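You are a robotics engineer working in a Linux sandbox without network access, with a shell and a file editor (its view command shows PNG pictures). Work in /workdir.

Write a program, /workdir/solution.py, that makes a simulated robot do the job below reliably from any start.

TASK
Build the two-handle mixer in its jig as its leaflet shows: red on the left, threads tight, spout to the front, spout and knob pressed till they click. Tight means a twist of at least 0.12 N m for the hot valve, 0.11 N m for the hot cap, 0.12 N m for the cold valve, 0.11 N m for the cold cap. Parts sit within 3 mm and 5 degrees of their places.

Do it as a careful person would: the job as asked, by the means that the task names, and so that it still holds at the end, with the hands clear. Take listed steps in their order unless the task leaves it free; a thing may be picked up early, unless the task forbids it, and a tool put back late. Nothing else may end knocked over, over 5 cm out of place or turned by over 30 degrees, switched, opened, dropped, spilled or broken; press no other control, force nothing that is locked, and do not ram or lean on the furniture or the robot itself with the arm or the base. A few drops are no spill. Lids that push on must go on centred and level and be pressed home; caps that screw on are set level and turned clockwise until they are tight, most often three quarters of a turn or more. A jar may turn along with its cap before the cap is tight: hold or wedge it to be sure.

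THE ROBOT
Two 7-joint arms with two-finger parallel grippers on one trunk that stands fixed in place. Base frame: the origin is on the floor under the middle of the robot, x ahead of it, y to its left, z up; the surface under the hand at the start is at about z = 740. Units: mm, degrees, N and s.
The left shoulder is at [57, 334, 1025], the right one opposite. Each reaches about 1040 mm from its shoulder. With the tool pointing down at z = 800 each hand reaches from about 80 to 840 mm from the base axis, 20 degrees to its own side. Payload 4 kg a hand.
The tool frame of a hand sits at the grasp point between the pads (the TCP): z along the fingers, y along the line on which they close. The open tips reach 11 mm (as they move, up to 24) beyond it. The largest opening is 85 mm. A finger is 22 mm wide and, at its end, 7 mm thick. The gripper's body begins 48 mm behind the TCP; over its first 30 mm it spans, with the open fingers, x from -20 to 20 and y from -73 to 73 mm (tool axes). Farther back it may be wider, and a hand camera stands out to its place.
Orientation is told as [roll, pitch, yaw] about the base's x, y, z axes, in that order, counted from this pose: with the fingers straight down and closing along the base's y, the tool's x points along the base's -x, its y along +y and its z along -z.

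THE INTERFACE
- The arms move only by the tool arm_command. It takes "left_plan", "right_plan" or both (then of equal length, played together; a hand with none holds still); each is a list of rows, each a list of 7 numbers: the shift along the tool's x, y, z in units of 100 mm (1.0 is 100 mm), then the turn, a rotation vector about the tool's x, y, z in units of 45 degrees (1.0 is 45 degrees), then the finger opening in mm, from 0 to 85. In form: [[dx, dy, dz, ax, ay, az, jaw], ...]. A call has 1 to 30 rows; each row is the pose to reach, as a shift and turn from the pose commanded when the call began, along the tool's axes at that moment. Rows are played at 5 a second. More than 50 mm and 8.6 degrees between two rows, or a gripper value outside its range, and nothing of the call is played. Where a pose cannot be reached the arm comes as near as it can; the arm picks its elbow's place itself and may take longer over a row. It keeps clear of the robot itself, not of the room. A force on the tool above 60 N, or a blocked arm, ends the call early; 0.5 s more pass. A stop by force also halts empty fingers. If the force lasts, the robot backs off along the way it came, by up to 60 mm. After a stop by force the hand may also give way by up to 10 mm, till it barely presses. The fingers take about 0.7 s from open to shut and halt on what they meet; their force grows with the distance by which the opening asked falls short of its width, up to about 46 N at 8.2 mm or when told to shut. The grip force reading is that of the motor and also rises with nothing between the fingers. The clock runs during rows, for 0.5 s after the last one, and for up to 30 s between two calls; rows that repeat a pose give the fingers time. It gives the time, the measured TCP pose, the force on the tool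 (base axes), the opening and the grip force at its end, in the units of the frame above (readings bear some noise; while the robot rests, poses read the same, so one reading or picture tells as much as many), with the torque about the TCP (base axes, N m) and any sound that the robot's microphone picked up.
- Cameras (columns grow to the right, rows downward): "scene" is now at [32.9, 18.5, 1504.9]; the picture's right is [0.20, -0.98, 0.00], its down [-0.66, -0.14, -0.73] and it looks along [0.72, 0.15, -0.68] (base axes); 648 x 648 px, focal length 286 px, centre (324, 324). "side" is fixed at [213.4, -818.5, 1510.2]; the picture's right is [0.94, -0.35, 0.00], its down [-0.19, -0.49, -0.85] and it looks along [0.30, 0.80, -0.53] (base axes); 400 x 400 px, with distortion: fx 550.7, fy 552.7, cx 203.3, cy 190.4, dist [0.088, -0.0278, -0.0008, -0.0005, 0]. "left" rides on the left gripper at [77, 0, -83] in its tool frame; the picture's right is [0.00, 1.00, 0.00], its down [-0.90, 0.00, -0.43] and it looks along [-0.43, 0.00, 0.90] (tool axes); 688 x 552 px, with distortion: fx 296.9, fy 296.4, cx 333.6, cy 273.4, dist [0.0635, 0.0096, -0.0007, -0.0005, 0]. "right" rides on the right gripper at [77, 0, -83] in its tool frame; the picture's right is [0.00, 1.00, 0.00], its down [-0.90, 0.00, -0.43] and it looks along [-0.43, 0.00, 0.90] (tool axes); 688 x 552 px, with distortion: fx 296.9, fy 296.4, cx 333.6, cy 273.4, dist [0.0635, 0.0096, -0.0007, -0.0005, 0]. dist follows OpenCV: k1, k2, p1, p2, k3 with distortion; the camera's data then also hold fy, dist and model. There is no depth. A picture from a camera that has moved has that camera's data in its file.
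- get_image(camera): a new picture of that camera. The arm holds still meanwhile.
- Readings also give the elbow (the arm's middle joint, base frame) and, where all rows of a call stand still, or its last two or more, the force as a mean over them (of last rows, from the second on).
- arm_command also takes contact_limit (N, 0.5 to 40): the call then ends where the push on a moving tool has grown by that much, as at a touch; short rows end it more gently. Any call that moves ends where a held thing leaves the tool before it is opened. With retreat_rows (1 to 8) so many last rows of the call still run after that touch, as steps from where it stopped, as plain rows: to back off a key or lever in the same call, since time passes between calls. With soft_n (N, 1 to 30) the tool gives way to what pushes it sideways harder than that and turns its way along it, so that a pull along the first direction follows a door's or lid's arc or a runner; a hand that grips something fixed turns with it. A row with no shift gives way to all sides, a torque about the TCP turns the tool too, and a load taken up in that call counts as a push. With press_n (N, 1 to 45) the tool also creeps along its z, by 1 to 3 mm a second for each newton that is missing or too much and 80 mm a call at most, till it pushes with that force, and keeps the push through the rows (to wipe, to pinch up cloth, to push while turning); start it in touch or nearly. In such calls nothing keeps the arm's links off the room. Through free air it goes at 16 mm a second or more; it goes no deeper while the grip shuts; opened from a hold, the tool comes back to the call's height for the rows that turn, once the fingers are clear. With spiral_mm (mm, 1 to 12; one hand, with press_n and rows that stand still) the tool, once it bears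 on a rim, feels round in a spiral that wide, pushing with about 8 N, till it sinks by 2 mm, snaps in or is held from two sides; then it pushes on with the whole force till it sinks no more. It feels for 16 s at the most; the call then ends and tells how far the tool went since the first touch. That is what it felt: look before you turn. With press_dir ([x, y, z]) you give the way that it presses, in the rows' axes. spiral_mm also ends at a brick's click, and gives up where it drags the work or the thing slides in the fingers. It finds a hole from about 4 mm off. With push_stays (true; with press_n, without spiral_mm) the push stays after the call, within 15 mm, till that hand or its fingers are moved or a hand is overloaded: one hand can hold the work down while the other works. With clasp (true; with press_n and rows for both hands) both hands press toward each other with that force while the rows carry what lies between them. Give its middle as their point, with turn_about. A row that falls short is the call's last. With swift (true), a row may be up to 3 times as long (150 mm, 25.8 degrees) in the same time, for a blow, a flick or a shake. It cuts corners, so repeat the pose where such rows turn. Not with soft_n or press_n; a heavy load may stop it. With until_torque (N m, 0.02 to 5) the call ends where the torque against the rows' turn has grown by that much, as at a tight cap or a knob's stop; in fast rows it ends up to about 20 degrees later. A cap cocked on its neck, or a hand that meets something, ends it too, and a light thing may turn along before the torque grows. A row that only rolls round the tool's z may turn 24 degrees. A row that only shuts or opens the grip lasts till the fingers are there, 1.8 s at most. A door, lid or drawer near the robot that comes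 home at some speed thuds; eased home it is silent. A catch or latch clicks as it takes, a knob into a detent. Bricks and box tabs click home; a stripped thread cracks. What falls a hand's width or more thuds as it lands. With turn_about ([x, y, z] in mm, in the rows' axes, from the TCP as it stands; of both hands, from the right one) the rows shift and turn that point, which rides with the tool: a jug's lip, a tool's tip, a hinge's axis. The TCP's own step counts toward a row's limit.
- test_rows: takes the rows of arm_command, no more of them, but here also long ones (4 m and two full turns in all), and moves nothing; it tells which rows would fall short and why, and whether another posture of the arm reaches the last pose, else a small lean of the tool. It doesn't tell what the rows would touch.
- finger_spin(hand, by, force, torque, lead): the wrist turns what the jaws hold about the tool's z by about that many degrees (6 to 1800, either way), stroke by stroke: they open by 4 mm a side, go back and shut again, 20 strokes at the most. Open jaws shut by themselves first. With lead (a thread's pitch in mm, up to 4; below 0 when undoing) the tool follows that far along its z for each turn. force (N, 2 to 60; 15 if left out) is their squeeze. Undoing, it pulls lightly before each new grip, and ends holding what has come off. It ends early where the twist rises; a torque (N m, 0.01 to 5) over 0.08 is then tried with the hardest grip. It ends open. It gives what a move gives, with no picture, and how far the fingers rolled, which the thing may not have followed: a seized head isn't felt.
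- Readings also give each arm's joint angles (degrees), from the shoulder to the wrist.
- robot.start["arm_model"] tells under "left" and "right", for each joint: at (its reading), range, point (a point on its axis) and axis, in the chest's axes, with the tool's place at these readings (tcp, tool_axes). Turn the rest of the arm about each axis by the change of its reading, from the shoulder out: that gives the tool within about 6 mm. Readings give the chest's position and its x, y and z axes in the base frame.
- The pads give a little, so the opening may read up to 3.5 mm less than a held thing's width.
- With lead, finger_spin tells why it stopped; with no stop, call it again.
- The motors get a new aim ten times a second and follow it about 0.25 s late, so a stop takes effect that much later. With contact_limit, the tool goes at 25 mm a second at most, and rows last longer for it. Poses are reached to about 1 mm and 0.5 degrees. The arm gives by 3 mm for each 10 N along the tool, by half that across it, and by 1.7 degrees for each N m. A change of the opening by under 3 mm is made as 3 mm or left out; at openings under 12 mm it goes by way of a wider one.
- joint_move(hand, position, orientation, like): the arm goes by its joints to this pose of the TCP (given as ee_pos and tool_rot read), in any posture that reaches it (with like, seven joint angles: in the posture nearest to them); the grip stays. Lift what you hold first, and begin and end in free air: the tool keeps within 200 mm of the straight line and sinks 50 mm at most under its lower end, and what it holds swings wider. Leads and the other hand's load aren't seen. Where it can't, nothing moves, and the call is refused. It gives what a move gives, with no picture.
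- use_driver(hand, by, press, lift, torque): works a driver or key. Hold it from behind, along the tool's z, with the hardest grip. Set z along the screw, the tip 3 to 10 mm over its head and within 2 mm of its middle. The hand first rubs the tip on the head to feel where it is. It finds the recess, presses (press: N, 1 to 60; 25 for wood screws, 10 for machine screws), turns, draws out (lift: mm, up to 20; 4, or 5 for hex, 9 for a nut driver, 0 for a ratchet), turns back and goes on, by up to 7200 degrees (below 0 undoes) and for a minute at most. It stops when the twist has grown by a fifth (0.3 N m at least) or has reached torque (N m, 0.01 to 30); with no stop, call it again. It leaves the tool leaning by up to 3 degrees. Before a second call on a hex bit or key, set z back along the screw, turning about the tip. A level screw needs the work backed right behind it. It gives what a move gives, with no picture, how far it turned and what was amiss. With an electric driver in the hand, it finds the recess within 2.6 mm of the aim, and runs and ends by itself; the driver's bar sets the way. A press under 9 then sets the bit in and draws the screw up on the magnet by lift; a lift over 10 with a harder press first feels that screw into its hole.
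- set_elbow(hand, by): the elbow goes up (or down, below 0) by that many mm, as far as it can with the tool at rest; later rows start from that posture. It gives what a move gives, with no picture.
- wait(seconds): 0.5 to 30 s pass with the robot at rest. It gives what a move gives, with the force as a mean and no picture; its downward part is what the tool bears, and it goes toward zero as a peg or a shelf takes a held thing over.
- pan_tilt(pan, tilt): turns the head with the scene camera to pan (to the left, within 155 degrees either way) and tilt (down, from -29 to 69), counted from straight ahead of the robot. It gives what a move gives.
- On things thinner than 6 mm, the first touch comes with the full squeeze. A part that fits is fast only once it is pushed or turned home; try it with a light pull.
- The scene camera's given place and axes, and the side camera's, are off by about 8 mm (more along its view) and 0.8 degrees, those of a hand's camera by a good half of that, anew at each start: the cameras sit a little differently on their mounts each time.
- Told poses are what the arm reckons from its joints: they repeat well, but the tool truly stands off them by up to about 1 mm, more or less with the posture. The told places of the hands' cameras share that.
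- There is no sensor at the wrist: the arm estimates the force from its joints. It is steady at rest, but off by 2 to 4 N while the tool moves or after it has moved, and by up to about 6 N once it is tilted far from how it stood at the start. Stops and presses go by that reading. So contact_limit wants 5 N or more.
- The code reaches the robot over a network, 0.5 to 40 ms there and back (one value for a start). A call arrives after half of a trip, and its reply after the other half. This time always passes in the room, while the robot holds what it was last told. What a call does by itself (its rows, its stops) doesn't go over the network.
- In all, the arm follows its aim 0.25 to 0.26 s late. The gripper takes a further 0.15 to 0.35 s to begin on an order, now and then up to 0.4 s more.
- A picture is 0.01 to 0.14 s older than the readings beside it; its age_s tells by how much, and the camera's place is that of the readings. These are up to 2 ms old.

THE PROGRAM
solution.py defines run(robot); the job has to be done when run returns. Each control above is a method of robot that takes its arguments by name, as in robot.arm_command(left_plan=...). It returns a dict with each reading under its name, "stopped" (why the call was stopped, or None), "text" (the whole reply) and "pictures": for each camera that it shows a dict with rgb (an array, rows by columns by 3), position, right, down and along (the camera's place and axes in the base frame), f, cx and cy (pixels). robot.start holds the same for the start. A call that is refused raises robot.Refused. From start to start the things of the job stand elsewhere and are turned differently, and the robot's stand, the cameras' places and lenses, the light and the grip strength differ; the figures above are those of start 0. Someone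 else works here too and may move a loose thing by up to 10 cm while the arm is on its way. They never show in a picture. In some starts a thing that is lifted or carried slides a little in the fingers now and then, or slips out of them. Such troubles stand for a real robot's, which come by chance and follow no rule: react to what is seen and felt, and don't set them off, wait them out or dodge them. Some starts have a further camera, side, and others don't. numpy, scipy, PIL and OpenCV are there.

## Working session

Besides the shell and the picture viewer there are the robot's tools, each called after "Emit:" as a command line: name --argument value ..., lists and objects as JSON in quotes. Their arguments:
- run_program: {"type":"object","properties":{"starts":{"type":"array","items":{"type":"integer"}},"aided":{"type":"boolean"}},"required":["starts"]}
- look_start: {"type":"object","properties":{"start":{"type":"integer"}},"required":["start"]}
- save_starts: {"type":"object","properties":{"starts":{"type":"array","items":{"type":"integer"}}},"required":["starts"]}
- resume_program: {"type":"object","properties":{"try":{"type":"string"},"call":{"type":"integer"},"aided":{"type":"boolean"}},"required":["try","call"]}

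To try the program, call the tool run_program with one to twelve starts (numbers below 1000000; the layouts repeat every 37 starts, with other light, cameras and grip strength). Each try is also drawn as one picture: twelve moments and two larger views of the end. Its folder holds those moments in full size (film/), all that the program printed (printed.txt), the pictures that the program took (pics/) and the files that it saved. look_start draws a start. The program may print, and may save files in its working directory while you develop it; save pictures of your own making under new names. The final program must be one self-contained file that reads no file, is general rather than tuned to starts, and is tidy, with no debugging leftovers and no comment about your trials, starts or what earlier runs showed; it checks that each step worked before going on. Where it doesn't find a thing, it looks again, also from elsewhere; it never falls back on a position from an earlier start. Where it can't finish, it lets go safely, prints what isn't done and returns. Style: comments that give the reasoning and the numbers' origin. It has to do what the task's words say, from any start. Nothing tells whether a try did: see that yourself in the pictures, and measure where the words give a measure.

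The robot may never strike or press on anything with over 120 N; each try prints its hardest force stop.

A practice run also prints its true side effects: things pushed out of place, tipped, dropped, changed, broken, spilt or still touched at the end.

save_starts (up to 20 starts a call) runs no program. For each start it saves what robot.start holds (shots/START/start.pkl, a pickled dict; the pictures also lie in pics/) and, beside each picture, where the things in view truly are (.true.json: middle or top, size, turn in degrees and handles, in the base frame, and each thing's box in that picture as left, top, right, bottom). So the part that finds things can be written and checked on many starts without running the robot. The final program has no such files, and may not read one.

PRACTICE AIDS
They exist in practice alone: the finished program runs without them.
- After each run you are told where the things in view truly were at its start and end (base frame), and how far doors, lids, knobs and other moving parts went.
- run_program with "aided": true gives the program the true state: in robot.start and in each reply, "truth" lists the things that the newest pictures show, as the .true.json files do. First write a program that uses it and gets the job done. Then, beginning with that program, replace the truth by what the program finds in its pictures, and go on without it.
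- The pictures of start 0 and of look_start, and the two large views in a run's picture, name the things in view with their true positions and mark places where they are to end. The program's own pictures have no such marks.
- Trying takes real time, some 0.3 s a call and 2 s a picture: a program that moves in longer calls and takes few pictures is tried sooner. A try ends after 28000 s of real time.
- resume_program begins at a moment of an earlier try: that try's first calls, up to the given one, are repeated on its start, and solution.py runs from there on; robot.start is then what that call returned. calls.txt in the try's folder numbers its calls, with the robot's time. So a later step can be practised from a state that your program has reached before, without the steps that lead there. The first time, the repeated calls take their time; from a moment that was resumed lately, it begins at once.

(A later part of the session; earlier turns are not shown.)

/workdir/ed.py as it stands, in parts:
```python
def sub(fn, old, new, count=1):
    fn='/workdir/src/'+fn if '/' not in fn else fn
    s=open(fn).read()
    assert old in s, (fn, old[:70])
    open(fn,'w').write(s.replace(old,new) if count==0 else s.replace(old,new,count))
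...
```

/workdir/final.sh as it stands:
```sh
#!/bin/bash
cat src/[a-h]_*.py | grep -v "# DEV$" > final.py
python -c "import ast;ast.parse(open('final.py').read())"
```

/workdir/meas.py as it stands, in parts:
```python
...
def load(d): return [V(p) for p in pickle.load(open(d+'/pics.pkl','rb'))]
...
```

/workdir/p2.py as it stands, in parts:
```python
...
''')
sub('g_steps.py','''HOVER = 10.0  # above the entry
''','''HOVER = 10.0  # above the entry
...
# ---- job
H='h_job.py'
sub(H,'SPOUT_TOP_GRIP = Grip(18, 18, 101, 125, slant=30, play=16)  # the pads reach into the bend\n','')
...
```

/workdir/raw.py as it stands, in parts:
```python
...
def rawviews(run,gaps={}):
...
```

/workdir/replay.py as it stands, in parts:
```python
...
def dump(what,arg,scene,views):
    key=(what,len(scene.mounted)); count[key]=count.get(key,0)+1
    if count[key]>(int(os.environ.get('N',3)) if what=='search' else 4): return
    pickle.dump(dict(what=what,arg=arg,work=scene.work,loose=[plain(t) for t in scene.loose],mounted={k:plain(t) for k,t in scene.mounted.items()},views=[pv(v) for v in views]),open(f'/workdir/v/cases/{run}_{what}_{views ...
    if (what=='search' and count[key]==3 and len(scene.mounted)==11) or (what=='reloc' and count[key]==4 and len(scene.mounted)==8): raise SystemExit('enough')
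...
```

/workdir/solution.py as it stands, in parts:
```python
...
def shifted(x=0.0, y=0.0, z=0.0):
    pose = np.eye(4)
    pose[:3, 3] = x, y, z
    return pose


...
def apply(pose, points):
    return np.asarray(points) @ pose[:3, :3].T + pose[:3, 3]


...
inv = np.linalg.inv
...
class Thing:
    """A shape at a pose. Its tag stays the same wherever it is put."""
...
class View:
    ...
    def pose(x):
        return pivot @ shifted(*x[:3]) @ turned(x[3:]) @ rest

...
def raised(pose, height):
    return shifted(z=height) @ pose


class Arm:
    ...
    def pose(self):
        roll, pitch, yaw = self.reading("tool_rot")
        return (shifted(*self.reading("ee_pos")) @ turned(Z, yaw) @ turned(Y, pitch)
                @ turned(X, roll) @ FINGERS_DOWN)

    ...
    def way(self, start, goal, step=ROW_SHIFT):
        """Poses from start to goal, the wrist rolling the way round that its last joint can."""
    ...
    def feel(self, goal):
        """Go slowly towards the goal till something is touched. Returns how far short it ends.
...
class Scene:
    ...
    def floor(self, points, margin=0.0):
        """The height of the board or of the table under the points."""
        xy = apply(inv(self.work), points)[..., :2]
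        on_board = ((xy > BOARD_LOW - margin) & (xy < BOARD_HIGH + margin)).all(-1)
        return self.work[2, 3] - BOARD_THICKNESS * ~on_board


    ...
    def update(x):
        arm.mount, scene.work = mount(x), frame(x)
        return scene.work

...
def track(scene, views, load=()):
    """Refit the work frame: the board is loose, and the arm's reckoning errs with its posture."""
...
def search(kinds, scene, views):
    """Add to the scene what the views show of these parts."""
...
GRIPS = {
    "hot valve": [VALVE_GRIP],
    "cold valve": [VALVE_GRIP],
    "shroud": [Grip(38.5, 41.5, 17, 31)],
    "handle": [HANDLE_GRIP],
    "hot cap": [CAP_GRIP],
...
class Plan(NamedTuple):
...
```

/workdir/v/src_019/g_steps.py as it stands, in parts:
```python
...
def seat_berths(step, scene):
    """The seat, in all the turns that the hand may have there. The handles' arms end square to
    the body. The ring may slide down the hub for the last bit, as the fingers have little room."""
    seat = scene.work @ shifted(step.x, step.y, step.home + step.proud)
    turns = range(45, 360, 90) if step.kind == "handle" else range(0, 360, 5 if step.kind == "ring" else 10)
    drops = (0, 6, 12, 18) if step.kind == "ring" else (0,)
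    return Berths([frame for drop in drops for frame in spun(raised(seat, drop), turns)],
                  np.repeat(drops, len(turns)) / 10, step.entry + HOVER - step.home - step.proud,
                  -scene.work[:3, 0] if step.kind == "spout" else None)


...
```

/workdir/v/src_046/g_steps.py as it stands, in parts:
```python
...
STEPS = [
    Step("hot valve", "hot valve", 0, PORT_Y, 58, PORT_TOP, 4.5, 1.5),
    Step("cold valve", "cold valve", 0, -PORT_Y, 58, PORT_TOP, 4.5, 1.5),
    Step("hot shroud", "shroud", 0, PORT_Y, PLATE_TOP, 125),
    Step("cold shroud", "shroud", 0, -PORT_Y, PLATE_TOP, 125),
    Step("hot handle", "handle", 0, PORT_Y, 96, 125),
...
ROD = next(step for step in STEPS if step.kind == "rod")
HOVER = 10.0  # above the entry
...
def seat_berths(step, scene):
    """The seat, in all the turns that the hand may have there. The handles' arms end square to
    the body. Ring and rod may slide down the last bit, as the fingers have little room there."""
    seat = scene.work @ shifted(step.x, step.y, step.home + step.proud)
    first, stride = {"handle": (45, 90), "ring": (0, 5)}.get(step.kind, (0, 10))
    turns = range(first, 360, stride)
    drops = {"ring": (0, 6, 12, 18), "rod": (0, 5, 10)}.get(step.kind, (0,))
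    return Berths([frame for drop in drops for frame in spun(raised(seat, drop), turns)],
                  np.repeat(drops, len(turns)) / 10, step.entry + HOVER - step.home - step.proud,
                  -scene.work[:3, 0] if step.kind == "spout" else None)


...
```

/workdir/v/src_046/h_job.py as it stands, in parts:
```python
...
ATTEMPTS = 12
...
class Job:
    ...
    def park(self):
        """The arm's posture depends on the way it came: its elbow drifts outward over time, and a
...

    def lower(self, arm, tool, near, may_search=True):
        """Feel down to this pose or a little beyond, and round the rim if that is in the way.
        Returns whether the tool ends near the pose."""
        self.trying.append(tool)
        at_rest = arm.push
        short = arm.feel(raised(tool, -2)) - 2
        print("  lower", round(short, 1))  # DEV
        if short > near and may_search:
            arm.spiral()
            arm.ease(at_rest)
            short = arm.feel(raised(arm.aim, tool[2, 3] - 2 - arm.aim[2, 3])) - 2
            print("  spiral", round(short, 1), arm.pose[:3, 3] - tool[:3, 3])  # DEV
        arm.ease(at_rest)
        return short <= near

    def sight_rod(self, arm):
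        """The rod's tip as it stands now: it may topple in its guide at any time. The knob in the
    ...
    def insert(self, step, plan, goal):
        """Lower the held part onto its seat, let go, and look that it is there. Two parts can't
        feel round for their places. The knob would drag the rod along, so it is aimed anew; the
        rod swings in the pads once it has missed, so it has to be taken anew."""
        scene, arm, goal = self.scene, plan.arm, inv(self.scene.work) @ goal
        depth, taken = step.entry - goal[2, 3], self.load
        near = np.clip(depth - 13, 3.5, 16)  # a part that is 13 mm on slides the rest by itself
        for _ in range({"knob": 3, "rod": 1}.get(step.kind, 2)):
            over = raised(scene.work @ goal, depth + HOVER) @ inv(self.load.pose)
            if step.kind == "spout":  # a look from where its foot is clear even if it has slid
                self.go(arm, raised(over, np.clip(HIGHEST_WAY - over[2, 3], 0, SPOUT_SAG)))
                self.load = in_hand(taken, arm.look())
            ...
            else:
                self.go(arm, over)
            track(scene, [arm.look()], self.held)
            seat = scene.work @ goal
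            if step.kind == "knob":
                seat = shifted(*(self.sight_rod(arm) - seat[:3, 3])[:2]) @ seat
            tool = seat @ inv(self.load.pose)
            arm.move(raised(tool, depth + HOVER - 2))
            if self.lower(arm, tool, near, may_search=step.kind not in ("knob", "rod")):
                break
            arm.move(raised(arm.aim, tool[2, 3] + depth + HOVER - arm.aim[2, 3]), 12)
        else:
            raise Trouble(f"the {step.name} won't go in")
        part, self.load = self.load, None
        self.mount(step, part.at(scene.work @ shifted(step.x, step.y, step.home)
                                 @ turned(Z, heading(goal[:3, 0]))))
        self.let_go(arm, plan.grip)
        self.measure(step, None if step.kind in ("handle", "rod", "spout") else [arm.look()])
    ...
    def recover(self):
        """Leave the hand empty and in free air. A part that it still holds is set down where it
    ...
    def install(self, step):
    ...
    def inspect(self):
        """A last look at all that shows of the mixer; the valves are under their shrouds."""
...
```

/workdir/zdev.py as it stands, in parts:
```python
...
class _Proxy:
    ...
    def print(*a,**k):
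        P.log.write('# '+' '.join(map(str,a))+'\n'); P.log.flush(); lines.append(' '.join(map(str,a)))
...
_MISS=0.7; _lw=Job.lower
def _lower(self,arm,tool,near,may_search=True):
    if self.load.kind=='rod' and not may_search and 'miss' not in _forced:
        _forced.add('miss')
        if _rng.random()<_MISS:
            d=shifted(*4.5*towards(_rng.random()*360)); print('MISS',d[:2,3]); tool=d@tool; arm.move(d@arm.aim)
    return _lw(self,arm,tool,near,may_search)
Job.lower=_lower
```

```bash
cd /workdir && cat > p_tmp.py <<'EOF'
from ed import sub
sub('h_job.py','''    def lower(self, arm, tool, near, may_search=True):
        """Feel down to this pose or a little beyond, and round the rim if that is in the way.
        Returns whether the tool ends near the pose."""
        self.trying.append(tool)
        at_rest = arm.push
        short = arm.feel(raised(tool, -2)) - 2
        print("  lower", round(short, 1))  # DEV
''','''    def lower(self, arm, tool, near, may_search=True, to_floor=False):
        """Feel down to this pose or a little beyond, and round the rim if that is in the way.
        With to_floor the hand goes on in short steps till it is held up, by more than it errs in
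        free air. Returns whether the tool ends near the pose."""
        self.trying.append(tool)
        at_rest = arm.push
        for beyond in (2, 5, 8, 11) if to_floor else (2,):
            short = arm.feel(raised(tool, -beyond)) - beyond
            print("  lower", round(short, 1))  # DEV
            if short + beyond > 2.5:
                break
''')
sub('h_job.py','''        return short <= near

    def sight_rod''','''        return -8.5 < short <= near

    def sight_rod''')
sub('h_job.py','''        rod swings in the pads once it has missed, so it has to be taken anew."""''','''        rod swings in the pads once it has missed, so it has to be taken anew. It may also miss its
        guide altogether, so it isn't let go till it stands on the guide's floor."""''')
sub('h_job.py','''            if self.lower(arm, tool, near, may_search=step.kind not in ("knob", "rod")):
''','''            if self.lower(arm, tool, near, step.kind not in ("knob", "rod"), to_floor=step is ROD):
''')
sub('g_steps.py','''    the body. Ring and rod may slide down the last bit, as the fingers have little room there."""''','''    the body. The ring may slide down the last bit, as the fingers have little room there."""''')
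sub('g_steps.py','''    drops = {"ring": (0, 6, 12, 18), "rod": (0, 5, 10)}.get(step.kind, (0,))''','''    drops = (0, 6, 12, 18) if step.kind == "ring" else (0,)''')
sub('/workdir/zdev.py','def _lower(self,arm,tool,near,may_search=True):','def _lower(self,arm,tool,near,may_search=True,to_floor=False):')
sub('/workdir/zdev.py','return _lw(self,arm,tool,near,may_search)','return _lw(self,arm,tool,near,may_search,to_floor)')
EOF
python p_tmp.py; rm p_tmp.py
cat > t87.py <<'EOF'
from raw import *
V,scene=rawviews('048_start1998',{467:8,518:8,460:20})
for s in STEPS[:8]: scene.mounted[s.name]=Thing(s.kind,shifted(s.x,s.y,s.home))
track(scene,[V[518]])
vs=[v for n,v in V.items() if n<75]
search(['ring','spout'],scene,vs); search(['knob'],scene,[V[n] for n in(479,481,484,486,488,501,503,505)]); print([(t.kind,t.centre) for t in scene.loose])
work,m=pickle.load(open('v/rawcal_048_start1998.pkl','rb'))
pickle.dump((scene.work,m,[(t.kind,t.pose) for t in scene.loose],pickle.load(open('v/state2011.pkl','rb'))[2]['arm_model']),open('v/state1998.pkl','wb'))
EOF
python t87.py
cat > zres.py <<'EOF'
_MISS=0
def _run(robot):
    work,m,loose,model=_pk.load(open('/workdir/v/state1998.pkl','rb'))
    robot.start=dict(robot.start); robot.start.setdefault('arm_model',model)
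    r=robot.wait(seconds=0.5); robot.start.update(r)
    job=Job(robot); scene=job.scene=Scene(work)
    for a in job.arms: a.mount,a.board_colour=m[a.name]; a.mount_doubt=2.0
    for s in STEPS[:8]:
        scene.mounted[s.name]=Thing(s.kind,shifted(s.x,s.y,s.home)); job.done.append(s.name); job.fast.add(s.name)
    scene.loose=[Thing(k,p) for k,p in loose]
    arm=job.busy=job.arms[1]; arm.jaw=0; grip=GRIPS['rod'][0]
    goal=work@shifted(ROD.x,ROD.y,ROD.home)
    job.load=Thing('rod',inv(arm.pose)@raised(goal,ROD.entry-ROD.home+HOVER))
    lie=shifted(*apply(work,(-40,-240,0))); job.origin=(lie,grip)
    go=job.go; job.go=lambda *a: None
    try: job.insert(ROD,Plan(0,arm,grip,None,None,None),goal)
    except Trouble as t:
        print('rod:',t); job.go=go; job.recover()
    job.go=go
    for s in STEPS[8:]: job.install(s)
    job.inspect(); job.park(); print('done',job.done)
EOF
./mk.sh; cat zres.py >> solution.py; sed -n '463,465p' runs/048_start1998/calls.txt
```

```text
[('spout', array([789.67, 335.98, 832.01])), ('ring', array([737.24, 457.65, 758.42])), ('knob', array([ 687.15, -122.96,  757.38]))]
463 1079.0 s arm_command
464 1079.0 s get_image
465 1079.9 s arm_command
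```

Emit:
resume_program --try "048_start1998" --call 463 --aided false

```text
start 1998: the program ran to its end; ended at 3015 s after 377 calls; force stops 0; side effects: none; picture: runs/049_start1998/film.png
truly, at the start (base frame, mm): bell shroud middle [541.0, 354.0, 769.0], turned 29.0 degrees; cross handle middle [662.0, 324.0, 760.0], turned -21.0 degrees; bell shroud middle [585.0, -65.0, 769.0], turned -90.0 degrees; cross handle middle [675.0, -10.0, 760.0], turned -90.0 degrees; spout ring middle [737.0, 458.0, 758.0], turned 95.0 degrees; waste rod middle [780.0, 0.0, 797.0], turned -90.0 degrees; hot valve middle [538.0, 20.0, 761.0], turned -121.0 degrees; hot cap middle [628.0, 449.0, 757.0], turned -171.0 degrees; cold valve middle [585.0, 10.0, 784.0], turned -90.0 degrees; cold cap middle [585.0, -140.0, 757.0], turned -90.0 degrees; swan spout middle [790.0, 336.0, 834.0], turned -180.0 degrees; rod knob middle [680.0, -110.0, 760.0], turned -90.0 degrees; tap body middle [657.0, 150.0, 793.0], turned -90.0 degrees; tap board middle [690.0, 150.0, 763.0], turned -90.0 degrees
truly, at the end (base frame, mm): bell shroud middle [651.0, 202.0, 825.0], turned -119.0 degrees; cross handle middle [650.0, 202.0, 856.0], turned -180.0 degrees; bell shroud middle [651.0, 100.0, 825.0], turned 114.0 degrees; cross handle middle [650.0, 100.0, 856.0], turned -91.0 degrees; spout ring middle [737.0, 458.0, 758.0], turned 95.0 degrees; waste rod middle [693.0, 135.0, 790.0], turned -144.0 degrees; hot valve middle [651.0, 202.0, 842.0], turned 110.0 degrees; hot cap middle [651.0, 202.0, 874.0], turned 58.0 degrees; cold valve middle [651.0, 100.0, 842.0], turned 40.0 degrees; cold cap middle [651.0, 100.0, 874.0], turned -127.0 degrees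; swan spout middle [790.0, 337.0, 834.0], turned -179.0 degrees; rod knob middle [687.0, -123.0, 757.0], turned -158.0 degrees; tap body middle [658.0, 151.0, 793.0], turned -90.0 degrees; tap board middle [690.0, 150.0, 763.0], turned -90.0 degrees; mixer leaflet middle [960.0, 150.0, 873.0], turned -90.0 degrees
e 2652, in run
    try: _run(P)
         ~~~~^^^
  File "solution.py", line 2691, in _run
    for s in STEPS[8:]: job.install(s)
                        ~~~~~~~~~~~^^^
  File "solution.py", line 2555, in install
    raise Trouble(f"gave up on the {step.name}")
<run_path>.Trouble: gave up on the rod
 | cpu 1370s 235MB
```

```bash
cd /workdir; cp final.py solution.py; md5sum solution.py; sed -n 1,45p runs/049_start1998/log.txt | cut -c1-260
```

```text
3ac6decb60209b2a50c1c96ac23c6d9b  solution.py
1 t1080.0 w1 R wait {'seconds': 0.5} [661.6,155.3,914.0] [-0.2,50.1,169.7] F[-1.6,3.5,0.1] T-0.35 g10.0 q[62,59,18,57,40,49,-89] e[232,-13,1241] 
2 get_image 'taken'
3 t1081.1 w3 R arm_c1  [662.0,155.4,911.5] [-0.1,50.1,169.8] F[-1.3,3.6,1.2] T-0.34 g10.0 q[62,59,18,57,40,49,-89] e[233,-12,1240] 
4 t1083.0 w6 R arm_c4 {'contact_limit': 8.0} [662.1,155.4,878.7] [-0.1,50.1,169.8] F[-1.6,2.5,0.3] T-0.22 g10.0 q[63,62,19,59,41,46,-92] e[234,-2,1224] 
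#   lower -1.8
5 t1083.7 w7 R arm_c1 {'contact_limit': 8.0} [662.0,155.0,876.0] [-0.2,50.1,169.7] F[-1.6,3.8,4.7] T-0.35 g10.0 q[63,62,19,59,41,46,-92] e[234,-2,1222] 
#   lower -4.5
6 t1084.4 w9 R arm_c1 {'contact_limit': 8.0} [662.1,155.1,875.8] [-0.7,50.1,169.4] F[-2.8,2.5,6.9] T-0.24 g10.0 q[63,62,20,59,41,46,-92] e[234,-2,1223] 
#   lower -4.7
7 t1085.1 w11 R arm_c1  [662.0,155.1,876.0] [-0.2,50.0,169.8] F[-2.5,0.9,4.3] T-0.23 g10.0 q[63,62,19,59,41,46,-92] e[234,-2,1222] 
8 t1086.2 w15 R arm_c1  [662.0,150.3,875.5] [-0.2,49.9,170.0] F[-6.7,-7.2,3.8] T0.09 g18.8 q[63,61,20,60,41,45,-92] e[234,-4,1226] 
9 t1087.4 w16 R arm_c3  [631.9,162.0,901.7] [-0.3,50.1,169.7] F[-0.2,2.8,1.5] T-0.31 g20.4 q[66,58,20,62,40,48,-93] e[211,-5,1245] 
10 t1091.6 w20 R arm_c17  [338.8,-428.9,990.3] [0.0,0.0,180.0] F[-1.8,0.8,0.6] T-0.01 g20.4 q[0,2,20,116,-1,62,21] e[76,-336,1445] 
11 get_image 'taken'
12 get_image 'taken'
# measure rod 0.0 0.0 off [0. 0.] yaw -0.0 [650.6 151.1]
13 get_image 'taken'
14 get_image 'taken'
# measure rod 0.0 0.0 off [0. 0.] yaw -0.0 [650.6 151.1]
# rod: the rod isn't on its seat
15 t1096.0 w26 L arm_c12  [685.6,151.5,940.0] [0.0,0.1,163.9] F[0.0,0.1,-0.2] T-0.08 g85.2 q[17,53,4,42,-3,85,2] e[383,236,1277] 
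16 get_image 'taken'
17 t1097.2 w28 L arm_c2  [638.2,165.5,933.1] [0.1,15.0,163.9] F[-1.0,3.1,-2.0] T-0.14 g85.2 q[18,34,3,82,-3,49,3] e[289,263,1371] 
18 get_image 'taken'
19 t1099.8 w30 L arm_c10  [636.4,263.0,896.0] [40.1,-3.4,-152.4] F[-1.3,3.3,0.1] T-0.13 g85.2 q[-22,42,-13,91,-43,48,13] e[319,438,1338] 
20 get_image 'taken'
21 t1133.6 w114 L arm_c16  [676.5,182.5,896.0] [0.1,0.2,121.3] F[-3.7,0.4,-0.3] T-0.06 g85.2 q[10,52,-7,53,6,75,42] e[386,276,1285] 
22 get_image 'taken'
23 t1137.2 w118 L arm_c15  [659.5,217.7,888.4] [24.9,-2.3,-149.3] F[-0.6,1.9,-1.9] T-0.26 g85.2 q[-2,42,-2,81,-29,50,-13] e[339,343,1340] 
24 get_image 'taken'
# rod: the hands can't get at the rod
25 t1167.9 w193 L arm_c1  [659.4,217.6,888.1] [24.9,-2.2,-149.4] F[-0.5,1.8,-1.6] T-0.26 g85.2 q[-2,42,-2,81,-29,50,-13] e[339,343,1340] 
26 t1169.5 w194 L arm_c5  [651.8,233.2,923.9] [24.9,-2.2,-149.4] F[-0.2,2.0,-1.9] T-0.23 g85.2 q[-3,38,-1,81,-28,54,-14] e[319,348,1356] 
27 t1173.2 w197 L arm_c15  [684.9,151.2,940.3] [-0.1,0.1,118.5] F[-1.7,2.1,1.2] T-0.08 g85.2 q[13,54,-8,42,7,85,43] e[390,258,1276] 
28 get_image 'taken'
29 t1176.2 w200 L arm_c12  [684.3,151.3,939.0] [0.0,0.0,-151.2] F[-0.5,0.2,-1.0] T-0.16 g85.2 q[19,53,8,42,-7,85,-42] e[381,228,1277] 
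30 get_image 'taken'
31 t1179.0 w203 L arm_c11  [635.8,263.5,896.3] [28.5,-29.5,-114.2] F[-2.0,2.1,0.0] T-0.01 g85.2 q[-16,41,-5,91,-49,51,-28] e[324,414,1342] 
32 get_image 'taken'
33 t1192.9 w224 L arm_c11  [705.6,196.2,939.3] [-0.3,0.0,-147.2] F[-1.9,-0.2,0.1] T-0.14 g85.2 q[15,55,11,38,-8,88,-41] e[397,247,1263] 
34 get_image 'taken'
35 t1195.7 w226 L arm_c11  [648.5,303.1,896.3] [28.3,-29.5,-109.6] F[-1.5,0.9,-0.9] T-0.03 g85.2 q[-20,42,-5,89,-48,52,-30] e[322,430,1338] 
36 get_image 'taken'
37 t1214.9 w253 L arm_c22  [659.3,122.7,933.1] [-10.7,10.6,114.5] F[-1.1,0.9,0.4] T-0.05 g85.2 q[12,40,-12,73,10,53,39] e[322,278,1350] 
38 get_image 'taken'
```

```bash
cd /workdir && grep -v "^#" runs/049_start1998/log.txt | grep " w[0-9]" | tail -1 | cut -c1-60; ls -l --time-style=full-iso runs/049_start1998/log.txt v/state1998.pkl | awk '{print $7,$9}'
cat > p_tmp.py <<'EOF'
from ed import sub
sub('h_job.py','''        With to_floor the hand goes on in short steps till it is held up, by more than it errs in
        free air. Returns whether the tool ends near the pose."""
        self.trying.append(tool)
        at_rest = arm.push
        for beyond in (2, 5, 8, 11) if to_floor else (2,):
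            short = arm.feel(raised(tool, -beyond)) - beyond
            print("  lower", round(short, 1))  # DEV
            if short + beyond > 2.5:
                break
''','''        Returns whether the tool ends near the pose. With to_floor, something has to hold it up
        there too, within the 3.5 mm that grasp and arm may err by."""
        self.trying.append(tool)
        at_rest = arm.push
        short = arm.feel(raised(tool, -2)) - 2
        print("  lower", round(short, 1))  # DEV
        if to_floor and short < 0:
            short = arm.feel(raised(tool, -5)) - 5
            print("  floor", round(short, 1))  # DEV
''')
sub('h_job.py','''        return -8.5 < short <= near
''','''        return short <= near and not (to_floor and short < -3.5)
''')
s=open('zres.py').read()
s=s.replace("""    for s in STEPS[8:]: job.install(s)
    job.inspect(); job.park(); print('done',job.done)""","""    global ATTEMPTS; ATTEMPTS=3
    job.install(ROD); print('done',job.done)""").replace("_MISS=0\n","_MISS=0; _BUDGET=1400\n")
open('zres.py','w').write(s)
EOF
python p_tmp.py; rm p_tmp.py; ./mk.sh; cat zres.py >> solution.py; grep -n "def lower" -A22 src/h_job.py
```

```text
377 t3014.6 w2851 L arm_c5  [571.7,130.1,927.6] [25.0,0.0,-1
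07:26:49.257790343 runs/049_start1998/log.txt
06:13:02.890258198 v/state1998.pkl
309:    def lower(self, arm, tool, near, may_search=True, to_floor=False):
310-        """Feel down to this pose or a little beyond, and round the rim if that is in the way.
311-        Returns whether the tool ends near the pose. With to_floor, something has to hold it up
312-        there too, within the 3.5 mm that grasp and arm may err by."""
313-        self.trying.append(tool)
314-        at_rest = arm.push
315-        short = arm.feel(raised(tool, -2)) - 2
316-        print("  lower", round(short, 1))  # DEV
317-        if to_floor and short < 0:
318-            short = arm.feel(raised(tool, -5)) - 5
319-            print("  floor", round(short, 1))  # DEV
320-        if short > near and may_search:
321-            arm.spiral()
322-            arm.ease(at_rest)
323-            short = arm.feel(raised(arm.aim, tool[2, 3] - 2 - arm.aim[2, 3])) - 2
324-            print("  spiral", round(short, 1), arm.pose[:3, 3] - tool[:3, 3])  # DEV
325-        arm.ease(at_rest)
326-        return short <= near and not (to_floor and short < -3.5)
327-
328-    def sight_rod(self, arm):
329-        """The rod's tip as it stands now: it may topple in its guide at any time. The knob in the
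330-        hand would hide it, so the camera steps aside."""
331-        aside = arm.aim[:3, :3] @ (25 * CAMERA_DOWN)
```

Emit:
resume_program --try "048_start1998" --call 463 --aided false

```text
start 1998: the program ran to its end; ended at 1183 s after 49 calls; force stops 0; side effects: none; picture: runs/050_start1998/film.png
truly, at the start (base frame, mm): bell shroud middle [541.0, 354.0, 769.0], turned 29.0 degrees; cross handle middle [662.0, 324.0, 760.0], turned -21.0 degrees; bell shroud middle [585.0, -65.0, 769.0], turned -90.0 degrees; cross handle middle [675.0, -10.0, 760.0], turned -90.0 degrees; spout ring middle [737.0, 458.0, 758.0], turned 95.0 degrees; waste rod middle [780.0, 0.0, 797.0], turned -90.0 degrees; hot valve middle [538.0, 20.0, 761.0], turned -121.0 degrees; hot cap middle [628.0, 449.0, 757.0], turned -171.0 degrees; cold valve middle [585.0, 10.0, 784.0], turned -90.0 degrees; cold cap middle [585.0, -140.0, 757.0], turned -90.0 degrees; swan spout middle [790.0, 336.0, 834.0], turned -180.0 degrees; rod knob middle [680.0, -110.0, 760.0], turned -90.0 degrees; tap body middle [657.0, 150.0, 793.0], turned -90.0 degrees; tap board middle [690.0, 150.0, 763.0], turned -90.0 degrees
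truly, at the end (base frame, mm): bell shroud middle [651.0, 202.0, 825.0], turned -119.0 degrees; cross handle middle [650.0, 202.0, 856.0], turned -180.0 degrees; bell shroud middle [651.0, 100.0, 825.0], turned 114.0 degrees; cross handle middle [650.0, 100.0, 856.0], turned -91.0 degrees; spout ring middle [737.0, 458.0, 758.0], turned 95.0 degrees; waste rod middle [685.0, 150.0, 836.0], turned 116.0 degrees; hot valve middle [651.0, 202.0, 842.0], turned 110.0 degrees; hot cap middle [651.0, 202.0, 874.0], turned 58.0 degrees; cold valve middle [651.0, 100.0, 842.0], turned 40.0 degrees; cold cap middle [651.0, 100.0, 874.0], turned -127.0 degrees; swan spout middle [790.0, 337.0, 834.0], turned -179.0 degrees; rod knob middle [687.0, -123.0, 757.0], turned -158.0 degrees; tap body middle [658.0, 151.0, 793.0], turned -90.0 degrees; tap board middle [690.0, 150.0, 763.0], turned -90.0 degrees; mixer leaflet middle [960.0, 150.0, 873.0], turned -90.0 degrees
done ['hot valve', 'cold valve', 'hot shroud', 'cold shroud', 'hot handle', 'cold handle', 'hot cap', 'cold cap', 'rod'] | cpu 16s 194MB
```

```bash
cd /workdir && grep "^#" runs/050_start1998/log.txt | cut -c1-140; ./final.sh && python unused.py; awk 'length>100' final.py | head; grep -n "DEV\|_run\b" final.py | head; cp final.py solution.py; cp final.py v/final_051.py; cp -r src v/src_051; diff v/final_046.py final.py; md5sum solution.py
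```

```text
#   lower -2.1
#   floor -4.1
# rod: the rod won't go in
#   lower -2.0
# unwind right
# plan rod True right 4.0 [551.6 -82.4 752.8] 90 lean 50 40
#   before 0.31 [-0.   0.   0.2]
#   lower 0.2
# measure rod 0.1 0.49 off [0.6 0.1] yaw 0.1 [650.  150.6]
# done ['hot valve', 'cold valve', 'hot shroud', 'cold shroud', 'hot handle', 'cold handle', 'hot cap', 'cold cap', 'rod']
2354:            width, made, stopped, free_run = arm.gap, 0, False, length - 20 - total
2357:                if made < free_run - 10 and not stopped:
2358:                    made, stopped = twist(made, min(free_run, stroke), until_torque=TWIST)
1799c1799
<     the body. Ring and rod may slide down the last bit, as the fingers have little room there."""
---
>     the body. The ring may slide down the last bit, as the fingers have little room there."""
1803c1803
<     drops = {"ring": (0, 6, 12, 18), "rod": (0, 5, 10)}.get(step.kind, (0,))
---
>     drops = (0, 6, 12, 18) if step.kind == "ring" else (0,)
2222c2222
<     def lower(self, arm, tool, near, may_search=True):
---
>     def lower(self, arm, tool, near, may_search=True, to_floor=False):
2224c2224,2225
<         Returns whether the tool ends near the pose."""
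---
>         Returns whether the tool ends near the pose. With to_floor, something has to hold it up
>         there too, within the 3.5 mm that grasp and arm may err by."""
2227a2229,2230
>         if to_floor and short < 0:
>             short = arm.feel(raised(tool, -5)) - 5
2233c2236
<         return short <= near
---
>         return short <= near and not (to_floor and short < -3.5)
2248c2251,2252
<         rod swings in the pads once it has missed, so it has to be taken anew."""
---
>         rod swings in the pads once it has missed, so it has to be taken anew. It may also miss its
>         guide altogether, so it isn't let go till it stands on the guide's floor."""
2266c2270
<             if self.lower(arm, tool, near, may_search=step.kind not in ("knob", "rod")):
---
>             if self.lower(arm, tool, near, step.kind not in ("knob", "rod"), to_floor=step is ROD):
a908d432d6cde769a5d75a5f5fa31932  solution.py
```

Emit:
run_program --starts '[3000,3003,3008,3012,3015,3018,3021,3023,3027]' --aided false

```text
start 3000: the program ran to its end; ended at 1283 s after 589 calls; force stops 0; side effects: none; picture: runs/051_start3000/film.png
truly, at the start (base frame, mm): bell shroud middle [519.0, 283.0, 766.0], turned 97.0 degrees; cross handle middle [663.0, 174.0, 760.0], turned 1.0 degrees; bell shroud middle [585.0, -165.0, 769.0], turned -90.0 degrees; cross handle middle [691.0, -77.0, 760.0], turned -175.0 degrees; spout ring middle [754.0, 341.0, 758.0], turned -1.0 degrees; waste rod middle [780.0, -100.0, 797.0], turned -90.0 degrees; hot valve middle [544.0, 65.0, 761.0], turned -43.0 degrees; hot cap middle [615.0, 370.0, 757.0], turned 77.0 degrees; cold valve middle [585.0, -90.0, 784.0], turned -90.0 degrees; cold cap middle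 [585.0, -240.0, 757.0], turned -90.0 degrees; swan spout middle [790.0, 237.0, 834.0], turned -179.0 degrees; rod knob middle [680.0, -210.0, 760.0], turned -90.0 degrees; tap body middle [657.0, 50.0, 793.0], turned -90.0 degrees
truly, at the end (base frame, mm): bell shroud middle [650.0, 102.0, 825.0], turned 139.0 degrees; cross handle middle [650.0, 101.0, 856.0], turned -89.0 degrees; bell shroud middle [650.0, -1.0, 825.0], turned -158.0 degrees; cross handle middle [649.0, -1.0, 856.0], turned -177.0 degrees; spout ring middle [650.0, 50.0, 814.0], turned 59.0 degrees; waste rod middle [683.0, 50.0, 836.0], turned -64.0 degrees; hot valve middle [650.0, 101.0, 842.0], turned 142.0 degrees; hot cap middle [650.0, 101.0, 874.0], turned -106.0 degrees; cold valve middle [649.0, -1.0, 842.0], turned -130.0 degrees; cold cap middle [649.0, -1.0, 874.0], turned -153.0 degrees; swan spout middle [607.0, 51.0, 893.0], turned -91.0 degrees; rod knob middle [683.0, 50.0, 886.0], turned -154.0 degrees
knob: the part slipped out of the fingers
spout: the part slipped out of the fingers
The mixer is built.

start 3003: the program ran to its end; ended at 1134 s after 508 calls; force stops 0; side effects: none; picture: runs/051_start3003/film.png
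truly, at the start (base frame, mm): bell shroud middle [503.0, 180.0, 769.0], turned -13.0 degrees; cross handle middle [615.0, 135.0, 760.0], turned -1.0 degrees; bell shroud middle [535.0, -265.0, 769.0], turned -90.0 degrees; cross handle middle [608.0, -250.0, 760.0], turned -12.0 degrees; spout ring middle [664.0, 239.0, 758.0], turned -120.0 degrees; waste rod middle [730.0, -200.0, 797.0], turned -90.0 degrees; hot valve middle [522.0, -84.0, 761.0], turned 86.0 degrees; hot cap middle [576.0, 299.0, 753.0], turned 118.0 degrees; cold valve middle [535.0, -190.0, 784.0], turned -90.0 degrees; cold cap middle [535.0, -340.0, 757.0], turned -90.0 degrees; swan spout middle [740.0, 137.0, 834.0], turned -179.0 degrees; rod knob middle [630.0, -310.0, 760.0], turned -90.0 degrees; tap body middle [607.0, -50.0, 793.0], turned -90.0 degrees; tap board middle [640.0, -50.0, 763.0], turned -90.0 degrees
truly, at the end (base frame, mm): bell shroud middle [601.0, 1.0, 825.0], turned 163.0 degrees; cross handle middle [600.0, 1.0, 856.0], turned 0.0 degrees; bell shroud middle [600.0, -100.0, 825.0], turned 125.0 degrees; cross handle middle [600.0, -101.0, 856.0], turned -90.0 degrees; spout ring middle [601.0, -49.0, 814.0], turned -164.0 degrees; waste rod middle [634.0, -50.0, 836.0], turned -48.0 degrees; hot valve middle [601.0, 2.0, 842.0], turned 155.0 degrees; hot cap middle [601.0, 2.0, 874.0], turned -52.0 degrees; cold valve middle [600.0, -100.0, 842.0], turned 80.0 degrees; cold cap middle [600.0, -100.0, 874.0], turned 136.0 degrees; swan spout middle [558.0, -49.0, 893.0], turned -90.0 degrees; rod knob middle [634.0, -50.0, 886.0], turned 180.0 degrees; microfibre cloth middle [709.0, -532.0, 760.0], its own corners [[682.0, -433.0, 743.0], [689.0, -572.0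, 742.0], [677.0, -626.0, 767.0], [801.0, -421.0, 742.0]], 31% lying open
The mixer is built.

start 3008: the program ran to its end; ended at 1154 s after 512 calls; force stops 0; side effects: none; picture: runs/051_start3008/film.png
truly, at the start (base frame, mm): bell shroud middle [463.0, 342.0, 765.0], turned 76.0 degrees; cross handle middle [625.0, 210.0, 760.0], turned -90.0 degrees; bell shroud middle [535.0, -165.0, 769.0], turned -90.0 degrees; cross handle middle [646.0, -115.0, 760.0], turned 47.0 degrees; spout ring middle [630.0, 356.0, 758.0], turned -111.0 degrees; waste rod middle [730.0, -100.0, 797.0], turned -90.0 degrees; hot valve middle [529.0, 52.0, 761.0], turned 130.0 degrees; hot cap middle [464.0, 247.0, 752.0], turned -92.0 degrees; cold valve middle [535.0, -90.0, 784.0], turned -90.0 degrees; cold cap middle [535.0, -240.0, 757.0], turned -90.0 degrees; swan spout middle [740.0, 237.0, 834.0], turned -179.0 degrees; rod knob middle [640.0, -198.0, 757.0], turned 91.0 degrees; tap body middle [607.0, 50.0, 793.0], turned -90.0 degrees; tap board middle [640.0, 50.0, 763.0], turned -90.0 degrees
truly, at the end (base frame, mm): bell shroud middle [600.0, -1.0, 825.0], turned 88.0 degrees; cross handle middle [600.0, 101.0, 856.0], turned -89.0 degrees; bell shroud middle [600.0, 101.0, 825.0], turned -121.0 degrees; cross handle middle [600.0, -1.0, 856.0], turned 4.0 degrees; spout ring middle [600.0, 50.0, 814.0], turned -137.0 degrees; waste rod middle [634.0, 50.0, 836.0], turned -10.0 degrees; hot valve middle [600.0, 101.0, 842.0], turned -164.0 degrees; hot cap middle [600.0, 101.0, 874.0], turned 155.0 degrees; cold valve middle [600.0, -1.0, 842.0], turned 94.0 degrees; cold cap middle [600.0, -1.0, 874.0], turned 118.0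 degrees; swan spout middle [558.0, 51.0, 893.0], turned -91.0 degrees; rod knob middle [634.0, 50.0, 886.0], turned -164.0 degrees; microfibre cloth middle [709.0, -432.0, 760.0], its own corners [[682.0, -333.0, 743.0], [689.0, -472.0, 742.0], [677.0, -526.0, 767.0], [800.0, -321.0, 742.0]], 31% lying open
The mixer is built.

start 3012: the program ran to its end; ended at 1200 s after 572 calls; force stops 0; side effects: none; picture: runs/051_start3012/film.png
truly, at the start (base frame, mm): bell shroud middle [561.0, 243.0, 764.0], turned -67.0 degrees; cross handle middle [725.0, 210.0, 760.0], turned -90.0 degrees; bell shroud middle [635.0, -165.0, 769.0], turned -90.0 degrees; cross handle middle [739.0, -121.0, 760.0], turned -160.0 degrees; spout ring middle [800.0, 373.0, 758.0], turned -74.0 degrees; waste rod middle [830.0, -100.0, 797.0], turned -90.0 degrees; hot valve middle [556.0, 50.0, 751.0], turned -169.0 degrees; hot cap middle [665.0, 315.0, 757.0], turned 86.0 degrees; cold valve middle [635.0, -90.0, 784.0], turned -90.0 degrees; cold cap middle [635.0, -240.0, 757.0], turned -90.0 degrees; swan spout middle [840.0, 237.0, 834.0], turned -179.0 degrees; rod knob middle [730.0, -210.0, 760.0], turned -90.0 degrees; tap body middle [707.0, 50.0, 793.0], turned -90.0 degrees
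truly, at the end (base frame, mm): bell shroud middle [700.0, 101.0, 825.0], turned -178.0 degrees; cross handle middle [700.0, 101.0, 856.0], turned -179.0 degrees; bell shroud middle [700.0, -1.0, 825.0], turned -131.0 degrees; cross handle middle [699.0, -1.0, 856.0], turned -92.0 degrees; spout ring middle [700.0, 50.0, 814.0], turned -136.0 degrees; waste rod middle [734.0, 50.0, 836.0], turned -39.0 degrees; hot valve middle [700.0, 101.0, 842.0], turned -166.0 degrees; hot cap middle [700.0, 101.0, 874.0], turned -58.0 degrees; cold valve middle [699.0, -1.0, 842.0], turned -170.0 degrees; cold cap middle [699.0, -1.0, 874.0], turned -174.0 degrees; swan spout middle [657.0, 51.0, 893.0], turned -91.0 degrees; rod knob middle [734.0, 50.0, 886.0], turned -152.0 degrees
cold cap: the cold cap has been moved
The mixer is built.

start 3015: the program ran to its end; ended at 1170 s after 539 calls; force stops 0; side effects: none; picture: runs/051_start3015/film.png
truly, at the start (base frame, mm): bell shroud middle [537.0, 227.0, 769.0], turned -100.0 degrees; cross handle middle [675.0, 110.0, 760.0], turned -90.0 degrees; bell shroud middle [585.0, -265.0, 769.0], turned -90.0 degrees; cross handle middle [675.0, -210.0, 760.0], turned -90.0 degrees; spout ring middle [744.0, 274.0, 758.0], turned 106.0 degrees; waste rod middle [780.0, -200.0, 797.0], turned -90.0 degrees; hot valve middle [538.0, -29.0, 761.0], turned -172.0 degrees; hot cap middle [616.0, 270.0, 757.0], turned -26.0 degrees; cold valve middle [585.0, -190.0, 784.0], turned -90.0 degrees; cold cap middle [585.0, -340.0, 757.0], turned -90.0 degrees; swan spout middle [790.0, 137.0, 834.0], turned -179.0 degrees; rod knob middle [686.0, -272.0, 757.0], turned 16.0 degrees; tap body middle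 [657.0, -50.0, 793.0], turned -90.0 degrees; tap board middle [690.0, -50.0, 763.0], turned -90.0 degrees
truly, at the end (base frame, mm): bell shroud middle [651.0, 2.0, 825.0], turned 149.0 degrees; cross handle middle [651.0, 2.0, 856.0], turned -180.0 degrees; bell shroud middle [651.0, -100.0, 825.0], turned 101.0 degrees; cross handle middle [650.0, -100.0, 856.0], turned -180.0 degrees; spout ring middle [650.0, -49.0, 814.0], turned -21.0 degrees; waste rod middle [684.0, -50.0, 836.0], turned -24.0 degrees; hot valve middle [651.0, 2.0, 842.0], turned 170.0 degrees; hot cap middle [651.0, 2.0, 874.0], turned -169.0 degrees; cold valve middle [650.0, -100.0, 842.0], turned 81.0 degrees; cold cap middle [650.0, -100.0, 874.0], turned 106.0 degrees; swan spout middle [608.0, -49.0, 893.0], turned -91.0 degrees; rod knob middle [684.0, -50.0, 886.0], turned 168.0 degrees
The mixer is built.

start 3018: the program ran to its end; ended at 1365 s after 619 calls; force stops 0; side effects: none; picture: runs/051_start3018/film.png
truly, at the start (base frame, mm): bell shroud middle [625.0, 305.0, 769.0], turned 92.0 degrees; cross handle middle [675.0, 210.0, 760.0], turned -90.0 degrees; bell shroud middle [585.0, -165.0, 769.0], turned -90.0 degrees; cross handle middle [675.0, -110.0, 760.0], turned -90.0 degrees; spout ring middle [743.0, 383.0, 758.0], turned 86.0 degrees; waste rod middle [780.0, -100.0, 797.0], turned -90.0 degrees; hot valve middle [507.0, 48.0, 751.0], turned -160.0 degrees; hot cap middle [521.0, 332.0, 753.0], turned 146.0 degrees; cold valve middle [585.0, -90.0, 784.0], turned -90.0 degrees; cold cap middle [585.0, -240.0, 757.0], turned -90.0 degrees; swan spout middle [790.0, 237.0, 834.0], turned -179.0 degrees; rod knob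 middle [661.0, -206.0, 757.0], turned 85.0 degrees; tap body middle [657.0, 50.0, 793.0], turned -90.0 degrees
truly, at the end (base frame, mm): bell shroud middle [650.0, 102.0, 825.0], turned -94.0 degrees; cross handle middle [650.0, 102.0, 856.0], turned 180.0 degrees; bell shroud middle [650.0, -1.0, 825.0], turned -158.0 degrees; cross handle middle [650.0, -1.0, 856.0], turned -88.0 degrees; spout ring middle [650.0, 50.0, 814.0], turned 55.0 degrees; waste rod middle [684.0, 50.0, 836.0], turned -8.0 degrees; hot valve middle [650.0, 101.0, 842.0], turned 42.0 degrees; hot cap middle [650.0, 101.0, 874.0], turned 99.0 degrees; cold valve middle [650.0, -1.0, 842.0], turned -71.0 degrees; cold cap middle [650.0, -1.0, 874.0], turned -139.0 degrees; swan spout middle [607.0, 50.0, 893.0], turned -90.0 degrees; rod knob middle [684.0, 50.0, 886.0], turned -144.0 degrees
hot cap: the part slipped out of the fingers
cold cap: the part slipped out of the fingers
cold cap: the part slipped out of the fingers
knob: the knob isn't where it was
The mixer is built.

start 3021: the program ran to its end; ended at 1174 s after 548 calls; force stops 0; side effects: none; picture: runs/051_start3021/film.png
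truly, at the start (base frame, mm): bell shroud middle [671.0, 196.0, 769.0], turned -12.0 degrees; cross handle middle [725.0, 110.0, 760.0], turned -90.0 degrees; bell shroud middle [635.0, -265.0, 769.0], turned -90.0 degrees; cross handle middle [750.0, -194.0, 760.0], turned -22.0 degrees; spout ring middle [731.0, 287.0, 758.0], turned -76.0 degrees; waste rod middle [830.0, -200.0, 797.0], turned -90.0 degrees; hot valve middle [584.0, 56.0, 761.0], turned -129.0 degrees; hot cap middle [604.0, 235.0, 757.0], turned 10.0 degrees; cold valve middle [635.0, -190.0, 784.0], turned -90.0 degrees; cold cap middle [635.0, -340.0, 757.0], turned -90.0 degrees; swan spout middle [840.0, 137.0, 834.0], turned -179.0 degrees; rod knob middle [730.0, -310.0, 760.0], turned -90.0 degrees; tap body middle [707.0, -50.0, 793.0], turned -90.0 degrees
truly, at the end (base frame, mm): bell shroud middle [701.0, 1.0, 825.0], turned -134.0 degrees; cross handle middle [701.0, 1.0, 856.0], turned -93.0 degrees; bell shroud middle [701.0, -101.0, 825.0], turned -143.0 degrees; cross handle middle [700.0, -101.0, 856.0], turned 0.0 degrees; spout ring middle [700.0, -50.0, 814.0], turned 154.0 degrees; waste rod middle [735.0, -50.0, 836.0], turned -46.0 degrees; hot valve middle [701.0, 1.0, 842.0], turned 99.0 degrees; hot cap middle [701.0, 1.0, 874.0], turned -127.0 degrees; cold valve middle [700.0, -101.0, 842.0], turned -160.0 degrees; cold cap middle [700.0, -101.0, 874.0], turned 170.0 degrees; swan spout middle [658.0, -51.0, 893.0], turned -89.0 degrees; rod knob middle [735.0, -50.0, 886.0], turned -156.0 degrees
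The mixer is built.

start 3023: the program ran to its end; ended at 1190 s after 524 calls; force stops 0; side effects: none; picture: runs/051_start3023/film.png
truly, at the start (base frame, mm): bell shroud middle [458.0, 318.0, 764.0], turned -107.0 degrees; cross handle middle [615.0, 204.0, 760.0], turned 39.0 degrees; bell shroud middle [535.0, -215.0, 769.0], turned -90.0 degrees; cross handle middle [650.0, -183.0, 760.0], turned -122.0 degrees; spout ring middle [698.0, 312.0, 758.0], turned 94.0 degrees; waste rod middle [730.0, -150.0, 797.0], turned -90.0 degrees; hot valve middle [472.0, 101.0, 753.0], turned 138.0 degrees; hot cap middle [467.0, 236.0, 747.0], turned 23.0 degrees; cold valve middle [535.0, -140.0, 784.0], turned -90.0 degrees; cold cap middle [535.0, -290.0, 757.0], turned -90.0 degrees; swan spout middle [740.0, 187.0, 834.0], turned -179.0 degrees; rod knob middle [630.0, -260.0, 760.0], turned -90.0 degrees; tap body middle [607.0, 0.0, 793.0], turned -90.0 degrees; tap board middle [640.0, 0.0, 763.0], turned -90.0 degrees
truly, at the end (base frame, mm): bell shroud middle [601.0, -50.0, 825.0], turned -107.0 degrees; cross handle middle [600.0, 51.0, 856.0], turned -90.0 degrees; bell shroud middle [600.0, 51.0, 825.0], turned -106.0 degrees; cross handle middle [600.0, -51.0, 856.0], turned 92.0 degrees; spout ring middle [600.0, 0.0, 814.0], turned 45.0 degrees; waste rod middle [635.0, 0.0, 836.0], turned -67.0 degrees; hot valve middle [601.0, 51.0, 842.0], turned 93.0 degrees; hot cap middle [601.0, 51.0, 874.0], turned 57.0 degrees; cold valve middle [600.0, -51.0, 842.0], turned 89.0 degrees; cold cap middle [600.0, -51.0, 874.0], turned -105.0 degrees; swan spout middle [558.0, 0.0, 893.0], turned -89.0 degrees; rod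 knob middle [635.0, 0.0, 886.0], turned -130.0 degrees; microfibre cloth middle [709.0, -482.0, 760.0], its own corners [[682.0, -383.0, 743.0], [689.0, -522.0, 742.0], [677.0, -576.0, 767.0], [800.0, -371.0, 742.0]], 31% lying open
cold cap: the part slipped out of the fingers
The mixer is built.

start 3027: the program ran to its end; ended at 1147 s after 517 calls; force stops 0; side effects: none; picture: runs/051_start3027/film.png
truly, at the start (base frame, mm): bell shroud middle [458.0, 316.0, 759.0], turned -114.0 degrees; cross handle middle [630.0, 280.0, 760.0], turned -154.0 degrees; bell shroud middle [535.0, -115.0, 769.0], turned -90.0 degrees; cross handle middle [612.0, -80.0, 760.0], turned -64.0 degrees; spout ring middle [643.0, 407.0, 758.0], turned 138.0 degrees; waste rod middle [730.0, -50.0, 797.0], turned -90.0 degrees; hot valve middle [542.0, 196.0, 761.0], turned 17.0 degrees; hot cap middle [452.0, 374.0, 747.0], turned -152.0 degrees; cold valve middle [535.0, -40.0, 784.0], turned -90.0 degrees; cold cap middle [535.0, -190.0, 757.0], turned -90.0 degrees; swan spout middle [740.0, 287.0, 834.0], turned -179.0 degrees; rod knob middle [630.0, -160.0, 760.0], turned -90.0 degrees; tap body middle [607.0, 100.0, 793.0], turned -90.0 degrees; tap board middle [640.0, 100.0, 763.0], turned -90.0 degrees
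truly, at the end (base frame, mm): bell shroud middle [601.0, 151.0, 825.0], turned 49.0 degrees; cross handle middle [601.0, 152.0, 856.0], turned 90.0 degrees; bell shroud middle [600.0, 49.0, 825.0], turned -116.0 degrees; cross handle middle [600.0, 49.0, 856.0], turned 180.0 degrees; spout ring middle [600.0, 100.0, 814.0], turned 97.0 degrees; waste rod middle [634.0, 100.0, 836.0], turned -8.0 degrees; hot valve middle [600.0, 152.0, 842.0], turned 90.0 degrees; hot cap middle [600.0, 152.0, 874.0], turned -177.0 degrees; cold valve middle [600.0, 50.0, 842.0], turned 90.0 degrees; cold cap middle [600.0, 50.0, 874.0], turned 93.0 degrees; swan spout middle [558.0, 100.0, 893.0], turned -89.0 degrees; rod knob middle [634.0, 100.0, 886.0], turned -157.0 degrees; microfibre cloth middle [709.0, -382.0, 760.0], its own corners [[682.0, -283.0, 743.0], [689.0, -422.0, 742.0], [677.0, -476.0, 767.0], [800.0, -271.0, 742.0]], 31% lying open
rod: the rod isn't on its seat
The mixer is built.
```

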